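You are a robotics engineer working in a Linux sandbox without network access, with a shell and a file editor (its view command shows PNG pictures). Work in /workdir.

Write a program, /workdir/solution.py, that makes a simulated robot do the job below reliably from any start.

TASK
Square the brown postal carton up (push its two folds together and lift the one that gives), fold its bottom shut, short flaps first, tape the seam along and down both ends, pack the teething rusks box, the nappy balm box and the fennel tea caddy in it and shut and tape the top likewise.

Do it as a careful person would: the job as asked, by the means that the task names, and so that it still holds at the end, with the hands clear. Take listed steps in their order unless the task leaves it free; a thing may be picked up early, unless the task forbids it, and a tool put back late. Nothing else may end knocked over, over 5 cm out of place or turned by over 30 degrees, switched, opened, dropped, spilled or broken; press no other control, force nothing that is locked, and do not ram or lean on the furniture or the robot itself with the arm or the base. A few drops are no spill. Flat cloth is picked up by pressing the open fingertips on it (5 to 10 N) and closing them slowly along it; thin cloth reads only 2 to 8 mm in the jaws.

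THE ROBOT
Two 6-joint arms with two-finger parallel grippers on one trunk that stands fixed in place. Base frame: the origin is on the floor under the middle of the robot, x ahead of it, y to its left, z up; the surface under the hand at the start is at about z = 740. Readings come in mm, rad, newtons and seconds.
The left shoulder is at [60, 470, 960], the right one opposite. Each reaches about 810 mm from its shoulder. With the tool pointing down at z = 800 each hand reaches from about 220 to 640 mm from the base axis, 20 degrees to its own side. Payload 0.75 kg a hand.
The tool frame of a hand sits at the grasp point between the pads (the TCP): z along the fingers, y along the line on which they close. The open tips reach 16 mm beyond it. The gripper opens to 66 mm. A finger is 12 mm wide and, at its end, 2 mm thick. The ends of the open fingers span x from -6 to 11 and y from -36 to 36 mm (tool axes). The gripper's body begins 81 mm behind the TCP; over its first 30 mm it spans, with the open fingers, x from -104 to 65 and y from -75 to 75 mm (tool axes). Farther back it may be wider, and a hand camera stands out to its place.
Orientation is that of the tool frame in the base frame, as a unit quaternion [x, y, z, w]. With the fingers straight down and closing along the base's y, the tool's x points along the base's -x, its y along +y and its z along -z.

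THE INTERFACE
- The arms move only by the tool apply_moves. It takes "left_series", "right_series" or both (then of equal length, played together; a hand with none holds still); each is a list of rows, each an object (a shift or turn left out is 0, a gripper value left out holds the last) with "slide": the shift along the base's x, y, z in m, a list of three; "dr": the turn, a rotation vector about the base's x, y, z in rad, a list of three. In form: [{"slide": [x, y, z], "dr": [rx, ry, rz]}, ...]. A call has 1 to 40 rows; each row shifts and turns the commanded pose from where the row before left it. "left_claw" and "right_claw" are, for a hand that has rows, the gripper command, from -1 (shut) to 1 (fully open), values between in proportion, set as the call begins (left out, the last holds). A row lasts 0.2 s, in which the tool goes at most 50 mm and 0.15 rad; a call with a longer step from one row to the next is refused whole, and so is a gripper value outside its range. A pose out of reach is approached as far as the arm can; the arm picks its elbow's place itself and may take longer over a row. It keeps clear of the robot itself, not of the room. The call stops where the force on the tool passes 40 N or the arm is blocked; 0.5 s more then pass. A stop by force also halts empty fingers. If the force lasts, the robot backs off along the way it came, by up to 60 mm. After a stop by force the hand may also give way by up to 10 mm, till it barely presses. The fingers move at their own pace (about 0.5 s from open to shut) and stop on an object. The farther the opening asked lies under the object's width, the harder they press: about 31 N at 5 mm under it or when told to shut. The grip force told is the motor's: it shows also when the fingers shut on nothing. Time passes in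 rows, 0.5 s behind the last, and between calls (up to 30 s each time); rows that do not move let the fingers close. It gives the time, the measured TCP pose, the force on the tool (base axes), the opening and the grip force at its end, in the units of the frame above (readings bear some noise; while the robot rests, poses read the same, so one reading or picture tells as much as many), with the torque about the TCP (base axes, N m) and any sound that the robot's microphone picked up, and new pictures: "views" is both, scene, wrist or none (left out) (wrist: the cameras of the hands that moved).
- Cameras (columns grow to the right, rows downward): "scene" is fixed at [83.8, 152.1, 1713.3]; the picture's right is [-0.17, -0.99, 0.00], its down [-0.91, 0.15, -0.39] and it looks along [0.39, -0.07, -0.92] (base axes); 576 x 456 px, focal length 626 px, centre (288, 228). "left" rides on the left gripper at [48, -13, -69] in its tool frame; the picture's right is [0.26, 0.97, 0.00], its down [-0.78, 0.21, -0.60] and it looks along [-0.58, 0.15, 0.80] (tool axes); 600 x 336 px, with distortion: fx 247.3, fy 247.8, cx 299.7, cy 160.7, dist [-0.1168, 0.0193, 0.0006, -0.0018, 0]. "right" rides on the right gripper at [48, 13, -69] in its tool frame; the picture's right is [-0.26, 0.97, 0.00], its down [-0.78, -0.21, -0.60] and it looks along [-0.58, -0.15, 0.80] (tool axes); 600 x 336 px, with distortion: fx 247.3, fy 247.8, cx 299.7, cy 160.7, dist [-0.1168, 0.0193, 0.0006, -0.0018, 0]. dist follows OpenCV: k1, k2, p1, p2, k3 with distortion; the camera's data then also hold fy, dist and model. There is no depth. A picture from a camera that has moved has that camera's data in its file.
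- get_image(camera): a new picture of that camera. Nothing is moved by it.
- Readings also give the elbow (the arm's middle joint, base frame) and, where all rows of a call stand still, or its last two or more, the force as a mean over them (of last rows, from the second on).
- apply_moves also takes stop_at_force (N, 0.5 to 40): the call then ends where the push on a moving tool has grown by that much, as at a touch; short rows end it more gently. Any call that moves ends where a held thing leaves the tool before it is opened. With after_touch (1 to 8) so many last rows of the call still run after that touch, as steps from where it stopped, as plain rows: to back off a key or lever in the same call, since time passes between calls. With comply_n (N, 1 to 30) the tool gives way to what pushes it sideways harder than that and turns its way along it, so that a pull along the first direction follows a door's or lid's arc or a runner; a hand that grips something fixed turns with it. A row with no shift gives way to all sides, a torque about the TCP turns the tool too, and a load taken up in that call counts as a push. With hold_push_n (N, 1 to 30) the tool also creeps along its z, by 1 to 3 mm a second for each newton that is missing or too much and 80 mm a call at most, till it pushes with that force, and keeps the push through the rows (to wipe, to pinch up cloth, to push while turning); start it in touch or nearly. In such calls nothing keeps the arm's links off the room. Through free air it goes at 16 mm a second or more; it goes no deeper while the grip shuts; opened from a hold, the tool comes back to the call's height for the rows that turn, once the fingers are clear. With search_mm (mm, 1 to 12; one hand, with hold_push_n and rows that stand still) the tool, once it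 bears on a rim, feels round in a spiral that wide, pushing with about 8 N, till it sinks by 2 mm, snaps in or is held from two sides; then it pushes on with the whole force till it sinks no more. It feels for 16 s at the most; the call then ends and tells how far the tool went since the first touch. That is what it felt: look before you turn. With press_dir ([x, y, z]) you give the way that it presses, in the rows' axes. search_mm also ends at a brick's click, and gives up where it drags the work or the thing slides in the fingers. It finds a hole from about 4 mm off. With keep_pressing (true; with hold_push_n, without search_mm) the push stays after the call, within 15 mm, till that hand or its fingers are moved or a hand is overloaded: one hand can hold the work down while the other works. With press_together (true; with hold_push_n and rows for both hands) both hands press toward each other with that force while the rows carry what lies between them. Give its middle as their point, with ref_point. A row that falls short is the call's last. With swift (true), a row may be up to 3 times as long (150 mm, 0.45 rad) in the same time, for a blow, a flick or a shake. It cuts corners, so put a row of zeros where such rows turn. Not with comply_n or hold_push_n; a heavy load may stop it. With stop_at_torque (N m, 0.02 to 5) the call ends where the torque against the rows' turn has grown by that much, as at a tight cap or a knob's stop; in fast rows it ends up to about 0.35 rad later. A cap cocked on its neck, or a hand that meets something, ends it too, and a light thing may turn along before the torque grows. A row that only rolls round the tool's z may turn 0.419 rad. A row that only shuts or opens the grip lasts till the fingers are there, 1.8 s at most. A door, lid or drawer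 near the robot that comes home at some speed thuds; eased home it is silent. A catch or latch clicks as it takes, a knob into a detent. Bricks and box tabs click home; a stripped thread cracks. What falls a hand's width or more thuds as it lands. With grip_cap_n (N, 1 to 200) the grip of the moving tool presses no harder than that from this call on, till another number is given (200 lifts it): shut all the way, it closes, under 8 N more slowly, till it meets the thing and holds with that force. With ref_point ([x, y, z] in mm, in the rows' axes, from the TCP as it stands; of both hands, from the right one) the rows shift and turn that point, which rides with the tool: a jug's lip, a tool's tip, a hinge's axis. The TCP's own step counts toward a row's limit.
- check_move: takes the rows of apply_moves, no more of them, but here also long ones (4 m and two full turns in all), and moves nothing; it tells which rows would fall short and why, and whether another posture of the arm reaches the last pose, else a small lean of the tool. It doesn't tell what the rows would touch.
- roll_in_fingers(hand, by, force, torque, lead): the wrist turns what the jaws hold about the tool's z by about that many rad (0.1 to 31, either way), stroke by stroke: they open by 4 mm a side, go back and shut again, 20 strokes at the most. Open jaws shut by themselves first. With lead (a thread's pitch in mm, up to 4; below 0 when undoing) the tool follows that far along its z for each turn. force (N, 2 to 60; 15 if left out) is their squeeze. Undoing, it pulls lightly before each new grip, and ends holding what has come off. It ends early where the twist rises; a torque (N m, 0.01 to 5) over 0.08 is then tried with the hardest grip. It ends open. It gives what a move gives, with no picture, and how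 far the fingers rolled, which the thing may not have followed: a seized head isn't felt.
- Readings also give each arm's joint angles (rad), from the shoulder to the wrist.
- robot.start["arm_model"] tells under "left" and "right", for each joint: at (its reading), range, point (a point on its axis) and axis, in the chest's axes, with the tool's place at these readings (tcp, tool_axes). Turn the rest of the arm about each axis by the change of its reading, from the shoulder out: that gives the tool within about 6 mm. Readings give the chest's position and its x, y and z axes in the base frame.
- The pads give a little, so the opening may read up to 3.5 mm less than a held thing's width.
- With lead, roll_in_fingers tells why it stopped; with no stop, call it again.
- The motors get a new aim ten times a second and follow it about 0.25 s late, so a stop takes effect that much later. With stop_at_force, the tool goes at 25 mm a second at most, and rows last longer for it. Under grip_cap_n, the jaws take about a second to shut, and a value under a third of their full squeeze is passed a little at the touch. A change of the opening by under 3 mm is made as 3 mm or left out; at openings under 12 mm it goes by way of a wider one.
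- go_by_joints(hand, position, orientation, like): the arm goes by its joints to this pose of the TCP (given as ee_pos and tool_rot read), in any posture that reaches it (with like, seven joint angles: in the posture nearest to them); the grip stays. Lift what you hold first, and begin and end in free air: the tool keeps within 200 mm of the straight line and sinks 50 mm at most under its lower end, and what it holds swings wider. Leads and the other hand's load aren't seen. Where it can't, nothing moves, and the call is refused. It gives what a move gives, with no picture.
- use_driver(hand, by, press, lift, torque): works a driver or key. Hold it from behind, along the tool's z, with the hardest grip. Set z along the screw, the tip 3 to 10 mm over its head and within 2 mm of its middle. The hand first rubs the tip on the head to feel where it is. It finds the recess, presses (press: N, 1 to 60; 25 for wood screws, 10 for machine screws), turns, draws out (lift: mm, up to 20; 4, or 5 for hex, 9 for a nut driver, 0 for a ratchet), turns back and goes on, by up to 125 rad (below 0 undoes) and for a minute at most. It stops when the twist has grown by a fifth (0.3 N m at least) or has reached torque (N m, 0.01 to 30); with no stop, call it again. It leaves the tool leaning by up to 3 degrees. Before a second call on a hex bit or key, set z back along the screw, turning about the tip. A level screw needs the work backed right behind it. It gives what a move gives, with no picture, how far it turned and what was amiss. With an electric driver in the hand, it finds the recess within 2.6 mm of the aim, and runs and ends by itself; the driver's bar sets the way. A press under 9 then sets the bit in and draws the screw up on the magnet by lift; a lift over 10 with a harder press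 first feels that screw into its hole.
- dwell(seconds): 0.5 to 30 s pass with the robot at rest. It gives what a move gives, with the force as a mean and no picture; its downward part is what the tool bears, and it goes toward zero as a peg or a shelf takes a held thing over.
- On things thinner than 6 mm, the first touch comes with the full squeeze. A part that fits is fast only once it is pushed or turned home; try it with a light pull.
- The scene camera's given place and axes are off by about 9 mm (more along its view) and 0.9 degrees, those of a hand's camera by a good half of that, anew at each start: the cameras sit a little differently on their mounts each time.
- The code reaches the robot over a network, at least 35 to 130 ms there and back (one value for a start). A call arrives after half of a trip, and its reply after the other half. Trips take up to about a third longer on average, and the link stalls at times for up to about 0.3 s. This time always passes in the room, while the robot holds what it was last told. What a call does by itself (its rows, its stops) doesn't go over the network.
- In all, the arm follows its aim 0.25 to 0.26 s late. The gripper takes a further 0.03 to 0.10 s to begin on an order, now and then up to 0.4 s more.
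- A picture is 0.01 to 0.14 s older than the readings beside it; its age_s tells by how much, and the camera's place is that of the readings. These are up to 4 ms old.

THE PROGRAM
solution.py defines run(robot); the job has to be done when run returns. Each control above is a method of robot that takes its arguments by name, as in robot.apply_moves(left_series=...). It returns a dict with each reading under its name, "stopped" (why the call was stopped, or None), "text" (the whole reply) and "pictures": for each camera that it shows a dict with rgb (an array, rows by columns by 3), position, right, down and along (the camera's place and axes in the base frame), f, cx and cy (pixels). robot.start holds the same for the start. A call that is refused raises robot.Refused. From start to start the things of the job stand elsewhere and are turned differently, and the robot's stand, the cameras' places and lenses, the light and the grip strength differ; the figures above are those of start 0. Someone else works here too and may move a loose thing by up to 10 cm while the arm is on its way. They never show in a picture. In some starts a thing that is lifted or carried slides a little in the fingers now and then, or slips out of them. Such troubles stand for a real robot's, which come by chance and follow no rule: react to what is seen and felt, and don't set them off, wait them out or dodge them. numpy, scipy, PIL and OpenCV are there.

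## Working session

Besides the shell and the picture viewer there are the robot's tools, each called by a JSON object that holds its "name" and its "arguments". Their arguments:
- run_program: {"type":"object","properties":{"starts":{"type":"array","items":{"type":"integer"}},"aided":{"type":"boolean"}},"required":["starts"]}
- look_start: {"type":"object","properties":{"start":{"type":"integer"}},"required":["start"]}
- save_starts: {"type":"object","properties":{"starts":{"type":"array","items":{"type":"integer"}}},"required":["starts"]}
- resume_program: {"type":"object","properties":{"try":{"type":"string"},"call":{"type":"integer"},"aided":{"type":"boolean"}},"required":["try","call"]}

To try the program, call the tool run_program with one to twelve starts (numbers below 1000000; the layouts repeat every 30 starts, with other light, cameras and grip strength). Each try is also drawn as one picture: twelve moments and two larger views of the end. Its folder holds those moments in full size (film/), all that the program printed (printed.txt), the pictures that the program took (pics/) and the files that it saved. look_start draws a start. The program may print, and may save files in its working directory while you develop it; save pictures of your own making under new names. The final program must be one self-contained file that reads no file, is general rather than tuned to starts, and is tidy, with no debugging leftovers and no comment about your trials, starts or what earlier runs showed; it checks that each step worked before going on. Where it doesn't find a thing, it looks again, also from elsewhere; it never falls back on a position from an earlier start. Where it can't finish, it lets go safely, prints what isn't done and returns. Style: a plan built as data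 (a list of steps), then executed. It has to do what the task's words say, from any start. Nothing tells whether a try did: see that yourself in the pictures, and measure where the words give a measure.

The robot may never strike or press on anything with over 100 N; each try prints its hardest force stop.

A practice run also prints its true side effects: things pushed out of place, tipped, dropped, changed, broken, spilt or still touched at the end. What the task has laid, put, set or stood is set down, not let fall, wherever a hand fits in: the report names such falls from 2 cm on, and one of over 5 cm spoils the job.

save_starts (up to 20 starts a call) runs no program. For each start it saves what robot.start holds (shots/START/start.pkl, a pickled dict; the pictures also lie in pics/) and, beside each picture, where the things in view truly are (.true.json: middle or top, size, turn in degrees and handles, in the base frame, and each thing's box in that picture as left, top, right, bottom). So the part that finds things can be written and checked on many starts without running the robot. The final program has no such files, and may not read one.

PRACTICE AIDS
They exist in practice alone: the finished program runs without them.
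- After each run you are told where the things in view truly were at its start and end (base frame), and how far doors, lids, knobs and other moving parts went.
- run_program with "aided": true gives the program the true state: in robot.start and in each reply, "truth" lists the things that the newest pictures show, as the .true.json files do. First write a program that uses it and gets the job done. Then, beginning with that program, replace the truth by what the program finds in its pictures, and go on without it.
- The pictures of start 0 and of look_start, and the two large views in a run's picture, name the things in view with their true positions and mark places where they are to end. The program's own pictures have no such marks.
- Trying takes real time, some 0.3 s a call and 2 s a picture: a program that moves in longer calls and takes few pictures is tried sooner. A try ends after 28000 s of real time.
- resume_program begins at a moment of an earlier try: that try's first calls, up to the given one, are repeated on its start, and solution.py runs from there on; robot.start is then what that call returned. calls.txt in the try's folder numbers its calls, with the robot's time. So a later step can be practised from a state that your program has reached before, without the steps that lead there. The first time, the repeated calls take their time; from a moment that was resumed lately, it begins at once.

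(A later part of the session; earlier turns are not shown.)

```bash
cd /workdir; cat dev/f/c_see.py dev/f/d_models.py
```

```text
# ---------------------------------------------------------------- fitting models to pictures

# Log colour ratios (red to green, green to blue) against the table's, and how far off that hue a pixel may be.
TINTS = {
    "kraft": ((0.17, 0.245), 0.35),
    "red": ((0.75, 0.06), 0.25),
    "orange": ((0.32, 0.47), 0.25),
    "yellow": ((0.14, 0.72), 0.2),
    "green": ((-0.21, 0.33), 0.35),
    "blue": ((-0.25, -0.27), 0.35),
}


class Solid:
    """A convex body from a polygon at height z0 up to a like one at z1. Its colour is a name or "" for any."""

    def __init__(self, polygon, z0, z1, colour, top=None):
        count = len(polygon)
        low = np.c_[polygon, np.full(count, z0)]
        high = np.c_[polygon if top is None else top, np.full(count, z1)]
        self.colour = colour
        self.corners = np.r_[low, high].astype(float)
        self.middle = self.corners.mean(0)
        sides = np.cross(np.roll(low, -1, 0) - low, high - low)
        sides = sides / np.linalg.norm(sides, axis=1)[:, None] * np.sign(((low - self.middle) * sides).sum(1))[:, None]
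        self.normals = np.r_[sides, [-Z, Z]]
        self.offsets = np.r_[(low * sides).sum(1), -z0, z1]
        i = np.arange(count)
        j = (i + 1) % count
        # An edge is given by its two corners and its two faces.
        self.edges = np.r_[np.c_[i, j, i, 0 * i + count], np.c_[i + count, j + count, i, 0 * i + count + 1],
                           np.c_[j, j + count, i, j]]
        bent = (self.normals[self.edges[:, 2]] * self.normals[self.edges[:, 3]]).sum(1) < 0.5
        self.creased = bent & (np.ptp(self.corners, axis=0).min() > 8) & (colour != "dark")


Part = namedtuple("Part", "origin axes solid")


def rectangle(x, y):
    return [(x[0], y[0]), (x[1], y[0]), (x[1], y[1]), (x[0], y[1])]


def block(x, y, z, colour=""):
    return Solid(rectangle(x, y), *z, colour)


def drum(x, y, radius, z, colour=""):
    return Solid([(x + radius * cosd(a), y + radius * sind(a)) for a in range(0, 360, 12)], *z, colour)


def bar(x, y, z, radius, colour=""):
    """A block whose edges along x are rounded."""
    solid = Solid([(np.clip(999 * cosd(a), y[0] + radius, y[1] - radius) + radius * cosd(a),
                    np.clip(999 * sind(a), z[0] + radius, z[1] - radius) + radius * sind(a))
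                   for a in range(15, 360, 30)], *x, colour)
    solid.corners, solid.normals = np.roll(solid.corners, 1, 1), np.roll(solid.normals, 1, 1)
    solid.middle = solid.corners.mean(0)
    return solid


def place(solids, origin, axes):
    return [Part(origin, axes, solid) for solid in solids]


def cast(parts, eye, rays):
    """For each ray from the eye: the distance to the first part, that part's index (-1: none) and its normal there."""
    reach = np.full(len(rays), np.inf)
    which = np.full(len(rays), -1)
    normal = np.zeros((len(rays), 3))
    for k, (origin, axes, solid) in enumerate(parts):
        normals = solid.normals @ axes.T
        slope = rays @ normals.T
        t = (solid.offsets - normals @ (eye - origin)) / np.where(np.abs(slope) < 1e-9, 1e-9, slope)
        enter = np.where(slope < 0, t, -np.inf)
        first = enter.max(1)
        hit = (first < np.where(slope >= 0, t, np.inf).min(1)) & (first > 0) & (first < reach)
        reach[hit], which[hit], normal[hit] = first[hit], k, normals[enter.argmax(1)[hit]]
    return reach, which, normal


class View:
    """An undistorted picture with its camera. A camera's error is six numbers: a turn about `pivot` and a shift.
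    `blind` lists the parts that hide something."""

    def __init__(self, picture, white=None):
        self.K = vec([picture["f"], 0, picture["cx"]], [0, picture.get("fy", picture["f"]), picture["cy"]], [0, 0, 1])
        self.rgb = np.ascontiguousarray(picture["rgb"])
        if picture.get("dist") is not None:
            self.rgb = cv2.undistort(self.rgb, self.K, vec(*picture["dist"]))
        self.size = vec(*self.rgb.shape[1::-1])
        self.eye = self.pivot = vec(*picture["position"])
        self.axes = Rotation.from_matrix(np.c_[picture["right"], picture["down"], picture["along"]]).as_matrix()
        self.blind = []
        self.maps = {}
        logs = np.log(cv2.GaussianBlur(self.rgb.astype(np.float32), (0, 0), 0.7) + 6)
        self.light, self.warm, self.sunny = logs.mean(2), logs[..., 0] - logs[..., 1], logs[..., 1] - logs[..., 2]
        self.white = self.table_tint() if white is None else white
        self.warm -= self.white[0]
        self.sunny -= self.white[1]

    def table_tint(self):
        """The commonest tint among the brighter parts of the table top."""
        pixels = self.project(vec(*[(x, y, TABLE) for x in range(220, 640, 8) for y in range(-560, 500, 8)]))
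        pixels = pixels[self.inside(pixels)]
        light = self.read(self.light, pixels)
        tints = np.c_[self.read(self.warm, pixels), self.read(self.sunny, pixels)][light >= np.median(light)]
        seed = tints[np.argsort(tints.sum(1))[len(tints) // 5]]
        for _ in range(4):
            seed = np.median(tints[np.linalg.norm(tints - seed, axis=1) < 0.08], axis=0)
        return seed

    def camera(self, error=None):
        if error is None:
            return self.eye, self.axes
        turn = from_rotvec(np.radians(error[:3]))
        return self.pivot + turn @ (self.eye - self.pivot) + error[3:], turn @ self.axes

    def correct(self, error):
        self.eye, self.axes = self.camera(error)

    def into(self, frame, pivot):
        self.eye, self.axes, _ = within(frame, Pose(self.eye, self.axes))
        self.pivot = pivot

    def project(self, points, error=None):
        eye, axes = self.camera(error)
        seen = (points - eye) @ axes @ self.K.T
        return seen[..., :2] / np.maximum(seen[..., 2:], 1e-3)

    def rays(self, pixels, error=None):
        rays = np.c_[pixels, np.ones(len(pixels))] @ np.linalg.inv(self.K).T @ self.camera(error)[1].T
        return rays / np.linalg.norm(rays, axis=1)[:, None]

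    def inside(self, pixels):
        return ((pixels > 3) & (pixels < self.size - 4)).all(-1)

    @staticmethod
    def read(image, pixels):
        grid = pixels.astype(np.float32).reshape(-1, pixels.shape[-2], 2)
        values = cv2.remap(image, grid[..., 0], grid[..., 1], cv2.INTER_LINEAR, borderMode=cv2.BORDER_REPLICATE)
        return values.reshape(pixels.shape[:-1])

    def likeness(self, colour):
        """How much each pixel looks like that colour, from 0 to 1."""
        if colour == "dark":
            return -1.5 * self.light
        if colour not in self.maps:
            (a, b), wide = TINTS[colour]
            along = (self.warm * a + self.sunny * b) / (a * a + b * b)
            aside = np.abs(self.warm * b - self.sunny * a) / (a * a + b * b)
            like = ramp(along, 0, 1) * ramp(aside, 2 * wide, wide) * (ramp(along, 2.8, 2) if colour == "kraft" else 1)
            self.maps[colour] = like.astype(np.float32)
        return self.maps[colour]


def corners_of(parts):
    return np.concatenate([origin + solid.corners @ axes.T for origin, axes, solid in parts])


Outline = namedtuple("Outline", "ends share normal colour")


def points_on(parts, ends, share):
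    corners = corners_of(parts)
    return corners[ends[:, 0]] + (corners[ends[:, 1]] - corners[ends[:, 0]]) * share[:, None]


def outline(view, parts, error, spacing):
    """Points on the visible edges: the edge's corners, how far along it, the outward normal in the picture, and the
    colour that ends there ("" where only the shading changes)."""
    eye = view.camera(error)[0]
    edges, first = [], 0
    for k, (origin, axes, solid) in enumerate(parts):
        facing = solid.normals @ (axes.T @ (eye - origin)) > solid.offsets
        one, other = facing[solid.edges[:, 2]], facing[solid.edges[:, 3]]
        rows = np.c_[solid.edges[:, :2] + first, np.full(len(one), k), one != other]
        edges.append(rows[(one != other) | (one & other & solid.creased)])
        first += len(solid.corners)
    edges = np.concatenate(edges)
    a, b = corners_of(parts)[edges[:, :2].T]
    sight = eye - (a + b) / 2
    length = np.linalg.norm(np.cross(b - a, sight), axis=1) / (sight ** 2).sum(1) * view.K[0, 0]
    counts = np.minimum(60, length / spacing + 0.6).astype(int)
    share = np.concatenate([(np.arange(count) + 0.5) / max(count, 1) for count in counts])
    edges = np.repeat(edges, counts, axis=0)
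    ends, index, rim = edges[:, :2], edges[:, 2], edges[:, 3] > 0

    points = points_on(parts, ends, share)
    pixels = view.project(points, error)
    along = view.project(points_on(parts, ends, share + 0.01), error) - pixels
    normal = np.c_[along[:, 1], -along[:, 0]] / (np.linalg.norm(along, axis=1)[:, None] + 1e-9)
    middles = np.array([origin + axes @ solid.middle for origin, axes, solid in parts])
    inward = view.project(points + 0.02 * (middles[index] - points), error) - pixels
    normal *= np.where((inward * normal).sum(1) > 0, -1, 1)[:, None]

    everything = parts + view.blind
    depth = np.linalg.norm(points - eye, axis=1)
    visible = view.inside(pixels) & (cast(everything, eye, (points - eye) / depth[:, None])[0] > depth - 1)
    beside = np.clip(5 * view.K[0, 0] / depth, 2, 5)[:, None] * normal
    behind, which, far_normal = cast(everything, eye, view.rays(pixels + beside, error))
    near_normal = cast(parts, eye, view.rays(pixels - beside, error))[2]
    colours = np.array([part.solid.colour for part in everything] + ["none"])
    differs = colours[which] != colours[index]
    shaded = (np.abs(behind - depth) > 25) | ((far_normal * near_normal).sum(1) < 0.8)
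    keep = visible & (which < len(parts)) & (differs | shaded)
    return Outline(ends[keep], share[keep], normal[keep], np.where(rim & differs, colours[index], "")[keep])


def steps_near(view, pixels, normal, colours, reach):
    """The four clearest steps in the picture along each normal: how many pixels away, and how clear (0 to 1)."""
    offsets = np.arange(-reach - 2, reach + 2.1, 0.5)
    tangent = np.c_[-normal[:, 1], normal[:, 0]]

    def fall(image, k):
        line = pixels[k, None] + offsets[:, None] * normal[k, None]
        profile = sum(view.read(image, line + aside * tangent[k, None]) for aside in (-2, 0, 2)) / 3
        return profile[:, :-4] - profile[:, 4:]

    steep = np.zeros((len(pixels), len(offsets) - 4))
    for colour in set(colours):
        k = colours == colour
        if colour:
            steep[k] = fall(view.likeness(colour), k) / 0.25
        else:
            steep[k] = np.sqrt(sum(fall(image, k) ** 2 for image in (view.light, view.warm, view.sunny))) / 0.09
    before, here, after = steep[:, :-2], steep[:, 1:-1], steep[:, 2:]
    peaks = np.where((here > before) & (here >= after) & (here > 0.2), here, 0)
    best = np.argsort(-peaks, 1)[:, :4]
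    before, here, after, peaks = (np.take_along_axis(v, best, 1) for v in (before, here, after, peaks))
    between = 0.25 * np.clip((before - after) / np.minimum(before - 2 * here + after, -1e-6), -1, 1)
    return offsets[3:-3][best] + between, peaks ** 2 / (1 + peaks ** 2)


Fit = namedtuple("Fit", "x cov found score")


def fit(views, model, guess, cov, start=None):
    """Moves a model's parameters, known with this covariance, until its edges lie on those in the pictures.

    model(x) gives the parts, and `views` maps the place in x of each camera's error to its view. The result has the
    parameters, their covariance, the share of the outline that was found in each view, and a score to compare by."""
    variances, directions = np.linalg.eigh(cov)
    root = (directions * np.sqrt(np.abs(variances)))[:, variances > 1e-8]
    strayed = np.linalg.pinv(root) @ ((guess if start is None else start) - guess)
    random, count = np.random.default_rng(0), len(strayed)
    for farthest, tries, spacing in ((45, 120, 8), (10, 10, 5), (4, 1, 5))[0 if start is None else 1:]:
        x = guess + root @ strayed
        parts, nudged = model(x), [(near, model(near)) for near in x + 0.05 * root.T]
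        rows = []
        for k, view in views.items():
            ends, share, normal, colours = outline(view, parts, x[k:k + 6], spacing)
            if len(ends):
                pixels = view.project(points_on(parts, ends, share), x[k:k + 6])
                shifted = vec(*[view.project(points_on(other, ends, share), near[k:k + 6]) for near, other in nudged])
                slopes = ((shifted - pixels) * normal).sum(2).T / 0.05
                reach = np.clip(2.5 * np.sqrt((slopes ** 2).sum(1).mean()), 4, farthest)
                rows.append((slopes, *steps_near(view, pixels, normal, colours, reach), np.full(len(ends), reach),
                             (colours != "") | (colours == "").all(), np.full(len(ends), k)))
        if not rows:
            return Fit(guess, cov, np.zeros(len(views)), 0.0)
        slopes, steps, clear, reach, rim, source = map(np.concatenate, zip(*rows))
        weight = np.where(rim, 1, 0.5) / 6
        products = (slopes[:, :, None] * slopes[:, None]).reshape(len(slopes), -1)
        moves = random.normal(size=(tries, count))
        moves *= np.minimum(1, 0.6 * reach.max() / np.sqrt(((moves @ slopes.T) ** 2).mean(1) + 1e-9))[:, None]
        moves[0] = 0
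        for width in np.geomspace(max(1.5, reach.max() / 4), 1.2, 12):
            miss = steps - (moves @ slopes.T)[..., None]
            pull = clear * np.exp(-0.5 * (miss / width) ** 2)
            support = pull.sum(2)
            pull *= (weight / (support + 0.2) / width ** 2)[..., None]
            curvature = (pull.sum(2) @ products).reshape(tries, count, -1) + np.eye(count)
            moves += np.linalg.solve(curvature, ((pull * miss).sum(2) @ slopes - strayed - moves)[..., None])[..., 0]
        scores = np.log1p(support / 0.2) @ weight - 0.5 * ((strayed + moves) ** 2).sum(1)
        best = np.argmax(scores)
        strayed = strayed + moves[best]
    found = vec(*[((support[best] > 0.15) & rim)[source == k].sum() / max(1, rim[source == k].sum()) for k in views])
    score = scores[best] - 0.8 * weight.sum()
    return Fit(guess + root @ strayed, root @ np.linalg.inv(curvature[best]) @ root.T, found, score)


def search(view, thing, colour, reach, turns):
    """The thing, shifted by up to `reach` and turned by one of `turns` to where its colour fits the picture best."""
    corners = corners_of([part for part in thing.parts() if part.solid.colour == colour])
    middle = vec(thing.x, thing.y, corners[:, 2].mean())
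    radius = 1.3 * np.linalg.norm(corners - middle, axis=1).max()
    step = radius / 24
    offsets = step * np.arange(-24 - int(reach / step), 25 + int(reach / step))
    plane = middle + np.stack(np.meshgrid(offsets, offsets, [0], indexing="ij"), -1).reshape(-1, 3)
    rays = (plane - view.eye) / np.linalg.norm(plane - view.eye, axis=1)[:, None]
    pixels, shape = view.project(plane), (len(offsets), -1)
    seen = (view.inside(pixels) & (cast(view.blind, view.eye, rays)[1] < 0)).reshape(shape).astype(np.float32)
    like = seen * view.read(view.likeness(colour), pixels.reshape(*shape, 2))
    central = rays[np.abs(plane - middle).max(1) < 24.5 * step]

    def mean(mask):
        total, count = (cv2.matchTemplate(image, mask, cv2.TM_CCORR) for image in (like, seen))
        return total / (count + 0.15 * mask.sum() + 1e-6)

    finds = []
    for turn in turns:
        turned = thing._replace(yaw=thing.yaw + turn)
        parts = turned.parts()
        coloured = vec(*[part.solid.colour == colour for part in parts], False)
        mask = coloured[cast(parts, view.eye, central)[1]].reshape(49, 49).astype(np.float32)
        score = mean(mask) - mean(cv2.dilate(mask, np.ones((7, 7))) - mask)
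        shift = offsets[24 + np.array(np.unravel_index(score.argmax(), score.shape))]
        finds.append((score.max(), turned._replace(x=thing.x + shift[0], y=thing.y + shift[1])))
    return max(finds, key=lambda find: find[0])[1]


# ---------------------------------------------------------------- what the things look like

def fingers(opening, first, last, margin=0.0, colour="dark"):
    """Both fingers in the tool's axes, from `first` to `last` mm behind their tips."""
    def section(side, back):
        inner, outer = opening / 2 - 0.15 + 0.06 * back, opening / 2 + 1.25 + 0.4 * back
        return rectangle((-1.4 - 0.28 * back - margin, 8.5 + 0.217 * back + margin),
                         (side * (inner - margin), side * (outer + margin)))
    return [Solid(section(side, last), 16 - last, 16 - first, colour, section(side, first)) for side in (1, -1)]


# Half the carton's length and width between the middles of its walls, half its walls' heights, and its flaps' length.
LONG, WIDE, LONG_WALL, SHORT_WALL, FLAP = 121.75, 86.75, 50.5, 47.0, 86.0
LONG_PANELS = (block((-120, 120), (-LONG_WALL, LONG_WALL), (0, 3.5), "kraft"),
               block((-119, 119), (0, FLAP), (-1.75, 1.75), "kraft"), LONG_WALL)
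SHORT_PANELS = (block((-85, 85), (-SHORT_WALL, SHORT_WALL), (0, 3.5), "kraft"),
                block((-82, 82), (0, FLAP), (-1.75, 1.75), "kraft"), SHORT_WALL)


# For each way that the carton rests: the height of its middle (lying: of its lower wall), its axes, and the angles of
# the flaps at the end that isn't being worked on.
STANCES = {
    "lying": (3.8, np.eye(3), (0, 0, 0, 0)),
    "inverted": (136.5, rot(X, 90), (0, 0, 0, 0)),
    "on end": (123.5, rot(Y, -90) @ rot(X, 90), (90, 90, 92, 92)),
    "upright": (52.25, rot(X, 90), (90, 90, 92, 92)),
}


class Carton(namedtuple("Carton", "stance x y yaw opening left right near far", defaults=[89, 0, 0, 0, 0])):
    """`opening` is the angle between the walls (2 flat, 90 square). The last four are the angles by which the long
    (left, right) and the short (near, far) flaps of the end that is being worked on are folded in."""

    def frame(self):
        """At the middle: x along a long wall, y along the folds, z across."""
        height, tilt, _ = STANCES[self.stance]
        axes = rot(Z, self.yaw) @ tilt
        rise = 85 * axes @ vec(cosd(self.opening), 0, sind(self.opening)) if self.stance == "lying" else 0
        return Pose(vec(self.x, self.y, TABLE + height) + rise, axes)

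    def site(self):
        """The frame to work in. Lying: on the table under the lower wall. Standing: x along the seam, y to its left,
        z up from the hinges of the upper short flaps."""
        if self.stance == "lying":
            return Pose(vec(self.x, self.y, TABLE), rot(Z, self.yaw))
        return within(self.frame(), Pose(SHORT_WALL * Y, rot(X, -90)))

    def parts(self):
        middle, axes, _ = self.frame()
        slant = vec(cosd(self.opening), 0, sind(self.opening))
        across = np.cross(Y, slant)
        walls = ((LONG_PANELS, -85 * slant, -Z), (LONG_PANELS, 85 * slant, Z),
                 (SHORT_PANELS, -120 * X, -across), (SHORT_PANELS, 120 * X, across))
        parts = []
        for ((wall, flap, height), centre, out), *angles in zip(walls, STANCES[self.stance][2], self[-4:]):
            parts.append(Part(middle + axes @ centre, axes @ axes_zy(out, Y), wall))
            for end, angle in zip((-Y, Y), angles):
                turned = axes_zy(out * cosd(angle) + end * sind(angle), end * cosd(angle) - out * sind(angle))
                parts.append(Part(middle + axes @ (centre + 1.75 * out + height * end), axes @ turned, flap))
        return parts


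class Thing(namedtuple("Thing", "name solids colour level period x y yaw", defaults=[0, 0, 0])):
    """Something to pick up. It is found by `colour`, has its origin at the height `level`, and looks the same
    again after a turn by `period` (0: by any angle)."""

    def site(self):
        return Pose(vec(self.x, self.y, self.level), rot(Z, self.yaw))

    def parts(self):
        return place(self.solids, *self.site()[:2])


RUSKS = Thing("teething rusks box", [block((-52.5, 52.5), (-23, 23), (0, 69.5)),
                                     block((-52.5, 52.5), (-23, 23), (69.5, 70), "yellow")],
              "yellow", 744, 180, yaw=-90)
BALM = Thing("nappy balm box", [block((-55, 55), (-20, 20), (0, 32), "blue"),
                                block((-55, 55), (-20, -8), (32, 34), "blue"),
                                block((-55, 55), (-8, 20), (32, 34))], "blue", 744, 180, yaw=-90)
CADDY = Thing("fennel tea caddy", [drum(0, 0, 26.5, (0, 66), "green"),
                                   drum(0, 0, 26.5, (66, 72))], "green", 744, 0, yaw=-90)

# The tape gun's axes: x from the handle to the nose, y from the roller's side to the roll's, z along the roll.
GUN = Thing("tape gun", [bar((-153.5, -24.3), (-28.2, -7.6), (-16.5, 16.5), 5, "red"),
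                         drum(34, 9.4, 53, (-23.9, 24.3), "orange"), drum(34, 9.4, 36.5, (-24.2, 24.6), "red"),
                         drum(141.5, -51, 11.8, (-25, 23.2), "dark"),
                         Solid([(-32, -31), (65, -39), (70, 25), (-32, 25)], -28.5, -26, ""),
                         Solid([(65, -39), (146, -56), (151, -42), (70, 25)], -28.5, -26, "")], "red", 769, 360)
GUN_GRIP = Pose(vec(-44, -17.5, 2), rot(Y, -12) @ DOWN)

HAND_BODY = [block((-38, 26), (-80, 80), (-112, -76), "robot"), block((-40, 32), (-42, 42), (-235, -105), "robot"),
             block((20, 74), (-30, 30), (-104, -66), "robot"), block((-110, -35), (-28, 28), (-165, -82), "robot")]
ARM_LINK = block((-45, 45), (-45, 45), (-40, 340), "robot")


def arm_parts(hand):
    """Rough, generous shapes of an arm: what lies behind them can't be seen."""
    arm = forward(hand.name, hand.joints)
    parts = place(HAND_BODY + fingers(hand.opening, -2, 92, 4, "robot"), arm.position, arm.axes)
    for first, last in ((shoulder(hand.name), arm.elbow), (arm.elbow, arm.wrist)):
        parts.append(Part(first, axes_zy(last - first, np.cross(Z, last - first)), ARM_LINK))
    return parts
```

```bash
cd /workdir; rm -rf dev/f_102; cp -r dev/f dev/f_103; dev/B dump=0; df -h /workdir | tail -1
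```

```text
/dev/vda        252G   16G   66G  19% /
```

{"name": "run_program", "arguments": {"starts": [121,122,123,124,125,126,127,128,129,130,131,132], "aided": true}}

```text
start 121: the program ran to its end; ended at 1232 s after 594 calls; force stops 0; side effects: none; picture: runs/103_start121/film.png
truly, at the start (base frame, mm): brown postal carton middle [381.0, 5.0, 742.0], turned -86.0 degrees; teething rusks box middle [516.0, 367.0, 779.0], turned -68.0 degrees; brown postal carton inside top [337.0, 2.0, 828.0], turned -86.0 degrees; nappy balm box middle [354.0, 302.0, 761.0], turned -64.0 degrees; fennel tea caddy middle [436.0, 334.0, 780.0], turned -68.0 degrees; brown postal carton left bottom flap middle [289.0, 34.0, 749.0], turned to 0.0 degrees (shut 90.0, open 0.0); brown postal carton front bottom flap middle [288.0, -1.0, 742.0], turned to 0.0 degrees (shut 90.0, open 0.0); brown postal carton left wall middle [379.0, 40.0, 749.0], turned to 2.0 degrees (shut 90.0, open 0.0); brown postal carton back bottom flap middle [300.0, -171.0, 752.0], turned to 0.0 degrees (shut 90.0, open 0.0); brown postal carton back wall middle [393.0, -164.0, 752.0], turned to 178.0 degrees (shut 90.0, open 0.0); cream goods tray middle [437.0, 335.0, 747.0], turned -68.0 degrees; brown postal carton left top flap middle [468.0, 47.0, 749.0], turned to 0.0 degrees (shut 90.0, open 0.0); brown postal carton front top flap middle [475.0, 12.0, 742.0], turned to 0.0 degrees (shut 90.0, open 0.0); brown postal carton back top flap middle [487.0, -158.0, 752.0], turned to 0.0 degrees (shut 90.0, open 0.0)
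truly, at the end (base frame, mm): brown postal carton middle [364.0, 11.0, 792.0], turned 14.0 degrees; nappy balm box middle [378.0, -89.0, 764.0], turned 14.0 degrees; fennel tea caddy middle [369.0, -36.0, 779.0], turned -54.0 degrees; brown postal carton back top flap middle [404.0, -123.0, 869.0], turned to 53.4 degrees (shut 90.0, open 0.0); brown postal carton front top flap middle [373.0, -23.0, 869.0], turned to 53.0 degrees (shut 90.0, open 0.0); brown postal carton left top flap middle [312.0, -90.0, 840.0], turned to 88.9 degrees (shut 90.0, open 0.0); brown postal carton back wall middle [412.0, -156.0, 792.0], turned to 92.3 degrees (shut 90.0, open 0.0); red tape gun middle [472.0, -391.0, 769.0], turned 28.0 degrees; brown postal carton left wall middle [270.0, -102.0, 792.0], turned to 87.7 degrees (shut 90.0, open 0.0); brown postal carton right top flap middle [465.0, -55.0, 835.0], turned to 96.1 degrees (shut 90.0, open 0.0); cream goods tray middle [437.0, 335.0, 747.0], turned -68.0 degrees; brown postal carton back bottom flap middle [402.0, -114.0, 742.0], turned to 90.0 degrees (shut 90.0, open 0.0); brown postal carton left bottom flap middle [312.0, -90.0, 745.0], turned to 89.8 degrees (shut 90.0, open 0.0); brown postal carton right wall middle [507.0, -43.0, 792.0], turned to 87.7 degrees (shut 90.0, open 0.0)
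truly, parts that move: brown postal carton left bottom flap turns from 90 (shut) to 0 (open) degrees: 0 at the start, 0 to 157.2 on the way, 89.8 at the end; brown postal carton front bottom flap turns from 90 (shut) to 0 (open) degrees: 0 at the start, -32.4 to 90.4 on the way, 90 at the end; brown postal carton left wall turns from 90 (shut) to 0 (open) degrees: 2 at the start, 2 to 135 on the way, 87.7 at the end; brown postal carton back bottom flap turns from 90 (shut) to 0 (open) degrees: 0 at the start, -32.6 to 90.4 on the way, 90 at the end; brown postal carton back wall turns from 90 (shut) to 0 (open) degrees: 178 at the start, 45 to 178 on the way, 92.3 at the end; brown postal carton left top flap turns from 90 (shut) to 0 (open) degrees: 0 at the start, 0 to 93.1 on the way, 88.9 at the end; brown postal carton front top flap turns from 90 (shut) to 0 (open) degrees: 0 at the start, -50.2 to 90.3 on the way, 53 at the end; brown postal carton back top flap turns from 90 (shut) to 0 (open) degrees: 0 at the start, -52.2 to 90.4 on the way, 53.4 at the end
Trying to hold the top shut: a long flap got away.
Trying to hold the top shut: a long flap got away.
Trying to hold the top shut: a long flap got away.
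Trying to hold the top shut: a long flap got away.
Not done: hold the top shut; tape the top; see that the tape gun is in its place; take the hands away

start 122: the program ran to its end; ended at 1139 s after 599 calls; force stops 0; side effects: none; picture: runs/103_start122/film.png
truly, at the start (base frame, mm): brown postal carton middle [388.0, 53.0, 742.0], turned -91.0 degrees; teething rusks box middle [503.0, 275.0, 779.0], turned -88.0 degrees; brown postal carton inside top [343.0, 53.0, 828.0], turned -91.0 degrees; nappy balm box middle [328.0, 270.0, 761.0], turned -84.0 degrees; fennel tea caddy middle [416.0, 273.0, 780.0], turned -88.0 degrees; brown postal carton left wall middle [389.0, 88.0, 749.0], turned to 2.0 degrees (shut 90.0, open 0.0); brown postal carton front bottom flap middle [294.0, 54.0, 742.0], turned to 0.0 degrees (shut 90.0, open 0.0); brown postal carton left bottom flap middle [299.0, 89.0, 749.0], turned to 0.0 degrees (shut 90.0, open 0.0); brown postal carton back wall middle [385.0, -117.0, 752.0], turned to 178.0 degrees (shut 90.0, open 0.0); brown postal carton back bottom flap middle [291.0, -116.0, 752.0], turned to 0.0 degrees (shut 90.0, open 0.0); brown postal carton front top flap middle [482.0, 51.0, 742.0], turned to 0.0 degrees (shut 90.0, open 0.0); brown postal carton left top flap middle [478.0, 86.0, 749.0], turned to 0.0 degrees (shut 90.0, open 0.0); brown postal carton back top flap middle [479.0, -119.0, 752.0], turned to 0.0 degrees (shut 90.0, open 0.0); cream goods tray middle [418.0, 273.0, 747.0], turned -88.0 degrees; red tape gun middle [427.0, -332.0, 769.0], turned 17.0 degrees; postal carton leaflet middle [767.0, 99.0, 873.0], turned -78.0 degrees
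truly, at the end (base frame, mm): brown postal carton middle [363.0, 16.0, 792.0], turned 13.0 degrees; red tape gun middle [437.0, -338.0, 769.0], turned 19.0 degrees; cream goods tray middle [418.0, 273.0, 747.0], turned -88.0 degrees; brown postal carton back wall middle [408.0, -152.0, 792.0], turned to 92.2 degrees (shut 90.0, open 0.0); brown postal carton back top flap middle [398.0, -110.0, 843.0], turned to 89.9 degrees (shut 90.0, open 0.0); brown postal carton left top flap middle [309.0, -84.0, 839.0], turned to 90.0 degrees (shut 90.0, open 0.0); brown postal carton left wall middle [267.0, -96.0, 792.0], turned to 87.8 degrees (shut 90.0, open 0.0); brown postal carton front top flap middle [373.0, -26.0, 843.0], turned to 90.3 degrees (shut 90.0, open 0.0); brown postal carton right top flap middle [463.0, -52.0, 835.0], turned to 95.5 degrees (shut 90.0, open 0.0); brown postal carton right wall middle [504.0, -41.0, 792.0], turned to 87.8 degrees (shut 90.0, open 0.0)
truly, parts that move: brown postal carton left wall turns from 90 (shut) to 0 (open) degrees: 2 at the start, 2 to 131 on the way, 87.8 at the end; brown postal carton front bottom flap turns from 90 (shut) to 0 (open) degrees: 0 at the start, -33.7 to 90.4 on the way, 90.1 at the end; brown postal carton left bottom flap turns from 90 (shut) to 0 (open) degrees: 0 at the start, 0 to 157.8 on the way, 89.8 at the end; brown postal carton back wall turns from 90 (shut) to 0 (open) degrees: 178 at the start, 49 to 178 on the way, 92.2 at the end; brown postal carton back bottom flap turns from 90 (shut) to 0 (open) degrees: 0 at the start, -32.8 to 90.5 on the way, 90.1 at the end; brown postal carton front top flap turns from 90 (shut) to 0 (open) degrees: 0 at the start, -50.8 to 90.3 on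 the way, 90.3 at the end; brown postal carton left top flap turns from 90 (shut) to 0 (open) degrees: 0 at the start, -0.6 to 95.4 on the way, 90 at the end; brown postal carton back top flap turns from 90 (shut) to 0 (open) degrees: 0 at the start, -50.5 to 90.4 on the way, 89.9 at the end
The carton is packed and taped.

start 123: the program ran to its end; ended at 1109 s after 579 calls; force stops 0; side effects: none; picture: runs/103_start123/film.png
truly, at the start (base frame, mm): brown postal carton middle [441.0, 16.0, 742.0], turned -91.0 degrees; teething rusks box middle [494.0, 307.0, 779.0], turned -87.0 degrees; brown postal carton inside top [397.0, 17.0, 828.0], turned -91.0 degrees; nappy balm box middle [319.0, 299.0, 761.0], turned -83.0 degrees; fennel tea caddy middle [407.0, 303.0, 780.0], turned -87.0 degrees; brown postal carton front bottom flap middle [348.0, 17.0, 742.0], turned to 0.0 degrees (shut 90.0, open 0.0); brown postal carton left bottom flap middle [352.0, 53.0, 749.0], turned to 0.0 degrees (shut 90.0, open 0.0); brown postal carton left wall middle [442.0, 51.0, 749.0], turned to 2.0 degrees (shut 90.0, open 0.0); brown postal carton back bottom flap middle [345.0, -152.0, 752.0], turned to 0.0 degrees (shut 90.0, open 0.0); cream goods tray middle [409.0, 303.0, 747.0], turned -87.0 degrees; brown postal carton back wall middle [439.0, -154.0, 752.0], turned to 178.0 degrees (shut 90.0, open 0.0); brown postal carton left top flap middle [532.0, 50.0, 749.0], turned to 0.0 degrees (shut 90.0, open 0.0); brown postal carton front top flap middle [535.0, 15.0, 742.0], turned to 0.0 degrees (shut 90.0, open 0.0); brown postal carton back top flap middle [533.0, -155.0, 752.0], turned to 0.0 degrees (shut 90.0, open 0.0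)
truly, at the end (base frame, mm): brown postal carton middle [370.0, 15.0, 792.0], turned 12.0 degrees; cream goods tray middle [409.0, 303.0, 747.0], turned -87.0 degrees; red tape gun middle [463.0, -414.0, 769.0], turned 31.0 degrees; brown postal carton back wall middle [412.0, -153.0, 792.0], turned to 92.2 degrees (shut 90.0, open 0.0); brown postal carton back top flap middle [403.0, -111.0, 843.0], turned to 89.9 degrees (shut 90.0, open 0.0); brown postal carton left top flap middle [314.0, -83.0, 839.0], turned to 90.0 degrees (shut 90.0, open 0.0); brown postal carton left wall middle [272.0, -94.0, 792.0], turned to 87.8 degrees (shut 90.0, open 0.0); brown postal carton front top flap middle [379.0, -27.0, 843.0], turned to 90.3 degrees (shut 90.0, open 0.0); brown postal carton right top flap middle [469.0, -54.0, 835.0], turned to 96.1 degrees (shut 90.0, open 0.0); brown postal carton right wall middle [510.0, -44.0, 792.0], turned to 87.8 degrees (shut 90.0, open 0.0)
truly, parts that move: brown postal carton front bottom flap turns from 90 (shut) to 0 (open) degrees: 0 at the start, -31.5 to 90.4 on the way, 90.1 at the end; brown postal carton left bottom flap turns from 90 (shut) to 0 (open) degrees: 0 at the start, -1.8 to 158 on the way, 89.8 at the end; brown postal carton left wall turns from 90 (shut) to 0 (open) degrees: 2 at the start, 2 to 130.7 on the way, 87.8 at the end; brown postal carton back bottom flap turns from 90 (shut) to 0 (open) degrees: 0 at the start, -32.3 to 90.4 on the way, 90.1 at the end; brown postal carton back wall turns from 90 (shut) to 0 (open) degrees: 178 at the start, 49.3 to 178 on the way, 92.2 at the end; brown postal carton left top flap turns from 90 (shut) to 0 (open) degrees: 0 at the start, -0.8 to 92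 on the way, 90 at the end; brown postal carton front top flap turns from 90 (shut) to 0 (open) degrees: 0 at the start, -52.1 to 90.3 on the way, 90.3 at the end; brown postal carton back top flap turns from 90 (shut) to 0 (open) degrees: 0 at the start, -50.5 to 90.3 on the way, 89.9 at the end
The carton is packed and taped.

start 124: the program ran to its end; ended at 1093 s after 585 calls; force stops 0; side effects: none; picture: runs/103_start124/film.png
truly, at the start (base frame, mm): brown postal carton middle [378.0, 7.0, 742.0], turned -82.0 degrees; teething rusks box middle [567.0, 294.0, 779.0], turned -104.0 degrees; brown postal carton inside top [334.0, 1.0, 828.0], turned -82.0 degrees; nappy balm box middle [397.0, 336.0, 761.0], turned -100.0 degrees; fennel tea caddy middle [483.0, 315.0, 780.0], turned -104.0 degrees; brown postal carton left wall middle [373.0, 42.0, 749.0], turned to 2.0 degrees (shut 90.0, open 0.0); brown postal carton left bottom flap middle [284.0, 29.0, 749.0], turned to 0.0 degrees (shut 90.0, open 0.0); brown postal carton front bottom flap middle [285.0, -6.0, 742.0], turned to 0.0 degrees (shut 90.0, open 0.0); brown postal carton left top flap middle [462.0, 55.0, 749.0], turned to 0.0 degrees (shut 90.0, open 0.0); brown postal carton front top flap middle [471.0, 21.0, 742.0], turned to 0.0 degrees (shut 90.0, open 0.0); brown postal carton back wall middle [403.0, -161.0, 752.0], turned to 178.0 degrees (shut 90.0, open 0.0); brown postal carton back bottom flap middle [310.0, -174.0, 752.0], turned to 0.0 degrees (shut 90.0, open 0.0); brown postal carton back top flap middle [496.0, -147.0, 752.0], turned to 0.0 degrees (shut 90.0, open 0.0); cream goods tray middle [485.0, 314.0, 747.0], turned -104.0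 degrees
truly, at the end (base frame, mm): brown postal carton middle [365.0, 12.0, 792.0], turned 13.0 degrees; cream goods tray middle [485.0, 314.0, 747.0], turned -104.0 degrees; brown postal carton back wall middle [411.0, -156.0, 792.0], turned to 92.0 degrees (shut 90.0, open 0.0); brown postal carton back top flap middle [401.0, -113.0, 843.0], turned to 89.9 degrees (shut 90.0, open 0.0); brown postal carton left top flap middle [311.0, -88.0, 839.0], turned to 90.0 degrees (shut 90.0, open 0.0); brown postal carton left wall middle [269.0, -99.0, 792.0], turned to 88.0 degrees (shut 90.0, open 0.0); red tape gun middle [562.0, -421.0, 769.0], turned 0.0 degrees; brown postal carton front top flap middle [375.0, -30.0, 843.0], turned to 90.3 degrees (shut 90.0, open 0.0); brown postal carton right top flap middle [465.0, -55.0, 835.0], turned to 95.5 degrees (shut 90.0, open 0.0); brown postal carton right wall middle [507.0, -44.0, 792.0], turned to 88.0 degrees (shut 90.0, open 0.0)
truly, parts that move: brown postal carton left wall turns from 90 (shut) to 0 (open) degrees: 2 at the start, 2 to 133.7 on the way, 88 at the end; brown postal carton left bottom flap turns from 90 (shut) to 0 (open) degrees: 0 at the start, -0.9 to 158.6 on the way, 89.8 at the end; brown postal carton front bottom flap turns from 90 (shut) to 0 (open) degrees: 0 at the start, -32.8 to 90.5 on the way, 90.1 at the end; brown postal carton left top flap turns from 90 (shut) to 0 (open) degrees: 0 at the start, 0 to 94.8 on the way, 90 at the end; brown postal carton front top flap turns from 90 (shut) to 0 (open) degrees: 0 at the start, -49.8 to 90.3 on the way, 90.3 at the end; brown postal carton back wall turns from 90 (shut) to 0 (open) degrees: 178 at the start, 46.3 to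 178 on the way, 92 at the end; brown postal carton back bottom flap turns from 90 (shut) to 0 (open) degrees: 0 at the start, -32.5 to 90.5 on the way, 90 at the end; brown postal carton back top flap turns from 90 (shut) to 0 (open) degrees: 0 at the start, -51.7 to 90.4 on the way, 89.9 at the end
The carton is packed and taped.

start 125: the program ran to its end; ended at 1116 s after 583 calls; force stops 0; side effects: none; picture: runs/103_start125/film.png
truly, at the start (base frame, mm): brown postal carton middle [446.0, 0.0, 742.0], turned -89.0 degrees; teething rusks box middle [556.0, 310.0, 779.0], turned -95.0 degrees; brown postal carton inside top [401.0, -1.0, 828.0], turned -89.0 degrees; nappy balm box middle [382.0, 325.0, 761.0], turned -91.0 degrees; fennel tea caddy middle [469.0, 317.0, 780.0], turned -95.0 degrees; brown postal carton front bottom flap middle [352.0, -2.0, 742.0], turned to 0.0 degrees (shut 90.0, open 0.0); brown postal carton left bottom flap middle [355.0, 33.0, 749.0], turned to 0.0 degrees (shut 90.0, open 0.0); brown postal carton back bottom flap middle [356.0, -172.0, 752.0], turned to 0.0 degrees (shut 90.0, open 0.0); brown postal carton left wall middle [445.0, 35.0, 749.0], turned to 2.0 degrees (shut 90.0, open 0.0); brown postal carton back wall middle [450.0, -170.0, 752.0], turned to 178.0 degrees (shut 90.0, open 0.0); brown postal carton front top flap middle [540.0, 3.0, 742.0], turned to 0.0 degrees (shut 90.0, open 0.0); brown postal carton left top flap middle [535.0, 38.0, 749.0], turned to 0.0 degrees (shut 90.0, open 0.0); cream goods tray middle [471.0, 317.0, 747.0], turned -95.0 degrees; brown postal carton back top flap middle [544.0, -167.0, 752.0], turned to 0.0 degrees (shut 90.0, open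 0.0)
truly, at the end (base frame, mm): brown postal carton middle [364.0, 17.0, 792.0], turned 13.0 degrees; cream goods tray middle [471.0, 317.0, 747.0], turned -95.0 degrees; brown postal carton back wall middle [409.0, -150.0, 792.0], turned to 92.0 degrees (shut 90.0, open 0.0); brown postal carton back top flap middle [399.0, -108.0, 843.0], turned to 89.9 degrees (shut 90.0, open 0.0); brown postal carton left top flap middle [309.0, -83.0, 839.0], turned to 90.0 degrees (shut 90.0, open 0.0); red tape gun middle [539.0, -416.0, 769.0], turned 15.0 degrees; brown postal carton left wall middle [268.0, -94.0, 792.0], turned to 88.0 degrees (shut 90.0, open 0.0); brown postal carton front top flap middle [373.0, -25.0, 843.0], turned to 90.3 degrees (shut 90.0, open 0.0); brown postal carton right top flap middle [463.0, -50.0, 836.0], turned to 94.2 degrees (shut 90.0, open 0.0); brown postal carton right wall middle [505.0, -39.0, 792.0], turned to 88.0 degrees (shut 90.0, open 0.0)
truly, parts that move: brown postal carton front bottom flap turns from 90 (shut) to 0 (open) degrees: 0 at the start, -32.5 to 90.4 on the way, 90.1 at the end; brown postal carton left bottom flap turns from 90 (shut) to 0 (open) degrees: 0 at the start, -0.2 to 156.9 on the way, 89.8 at the end; brown postal carton back bottom flap turns from 90 (shut) to 0 (open) degrees: 0 at the start, -32.7 to 90.5 on the way, 90.1 at the end; brown postal carton left wall turns from 90 (shut) to 0 (open) degrees: 2 at the start, 2 to 131.4 on the way, 88 at the end; brown postal carton back wall turns from 90 (shut) to 0 (open) degrees: 178 at the start, 48.6 to 178 on the way, 92 at the end; brown postal carton front top flap turns from 90 (shut) to 0 (open) degrees: 0 at the start, -49.3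 to 90.3 on the way, 90.3 at the end; brown postal carton left top flap turns from 90 (shut) to 0 (open) degrees: 0 at the start, 0 to 94.8 on the way, 90 at the end; brown postal carton back top flap turns from 90 (shut) to 0 (open) degrees: 0 at the start, -52.3 to 90.4 on the way, 89.9 at the end
The carton is packed and taped.

start 126: the program ran to its end; ended at 1098 s after 583 calls; force stops 0; side effects: none; picture: runs/103_start126/film.png
truly, at the start (base frame, mm): brown postal carton middle [406.0, -2.0, 742.0], turned -76.0 degrees; teething rusks box middle [555.0, 277.0, 779.0], turned -92.0 degrees; brown postal carton inside top [363.0, -13.0, 828.0], turned -76.0 degrees; nappy balm box middle [380.0, 282.0, 761.0], turned -88.0 degrees; fennel tea caddy middle [468.0, 279.0, 780.0], turned -92.0 degrees; brown postal carton front bottom flap middle [315.0, -25.0, 742.0], turned to 0.0 degrees (shut 90.0, open 0.0); brown postal carton back bottom flap middle [356.0, -190.0, 752.0], turned to 0.0 degrees (shut 90.0, open 0.0); brown postal carton left bottom flap middle [310.0, 10.0, 749.0], turned to 0.0 degrees (shut 90.0, open 0.0); brown postal carton back wall middle [447.0, -167.0, 752.0], turned to 178.0 degrees (shut 90.0, open 0.0); brown postal carton left wall middle [398.0, 32.0, 749.0], turned to 2.0 degrees (shut 90.0, open 0.0); brown postal carton front top flap middle [497.0, 20.0, 742.0], turned to 0.0 degrees (shut 90.0, open 0.0); brown postal carton back top flap middle [538.0, -145.0, 752.0], turned to 0.0 degrees (shut 90.0, open 0.0); brown postal carton left top flap middle [485.0, 53.0, 749.0], turned to 0.0 degrees (shut 90.0, open 0.0); cream goods tray middle [470.0, 279.0, 747.0], turned -92.0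 degrees; red tape gun middle [452.0, -404.0, 769.0], turned -16.0 degrees
truly, at the end (base frame, mm): brown postal carton middle [365.0, 18.0, 792.0], turned 12.0 degrees; red tape gun middle [462.0, -400.0, 769.0], turned -16.0 degrees; cream goods tray middle [470.0, 279.0, 747.0], turned -92.0 degrees; brown postal carton back wall middle [406.0, -151.0, 792.0], turned to 91.4 degrees (shut 90.0, open 0.0); brown postal carton back top flap middle [397.0, -109.0, 843.0], turned to 89.9 degrees (shut 90.0, open 0.0); brown postal carton left top flap middle [309.0, -82.0, 839.0], turned to 90.0 degrees (shut 90.0, open 0.0); brown postal carton left wall middle [267.0, -93.0, 792.0], turned to 88.6 degrees (shut 90.0, open 0.0); brown postal carton front top flap middle [374.0, -24.0, 843.0], turned to 90.3 degrees (shut 90.0, open 0.0); brown postal carton right top flap middle [463.0, -50.0, 836.0], turned to 93.9 degrees (shut 90.0, open 0.0); brown postal carton right wall middle [505.0, -40.0, 792.0], turned to 88.6 degrees (shut 90.0, open 0.0)
truly, parts that move: brown postal carton front bottom flap turns from 90 (shut) to 0 (open) degrees: 0 at the start, -32.8 to 90.5 on the way, 90.1 at the end; brown postal carton back bottom flap turns from 90 (shut) to 0 (open) degrees: 0 at the start, -30.2 to 90.6 on the way, 90 at the end; brown postal carton left bottom flap turns from 90 (shut) to 0 (open) degrees: 0 at the start, -0.1 to 158.5 on the way, 89.8 at the end; brown postal carton back wall turns from 90 (shut) to 0 (open) degrees: 178 at the start, 45 to 178 on the way, 91.4 at the end; brown postal carton left wall turns from 90 (shut) to 0 (open) degrees: 2 at the start, 2 to 135 on the way, 88.6 at the end; brown postal carton front top flap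 turns from 90 (shut) to 0 (open) degrees: 0 at the start, -50.3 to 90.3 on the way, 90.3 at the end; brown postal carton back top flap turns from 90 (shut) to 0 (open) degrees: 0 at the start, -51.5 to 90.3 on the way, 89.9 at the end; brown postal carton left top flap turns from 90 (shut) to 0 (open) degrees: 0 at the start, 0 to 93.5 on the way, 90 at the end
The carton is packed and taped.

start 127: the program ran to its end; ended at 1118 s after 580 calls; force stops 0; side effects: none; picture: runs/103_start127/film.png
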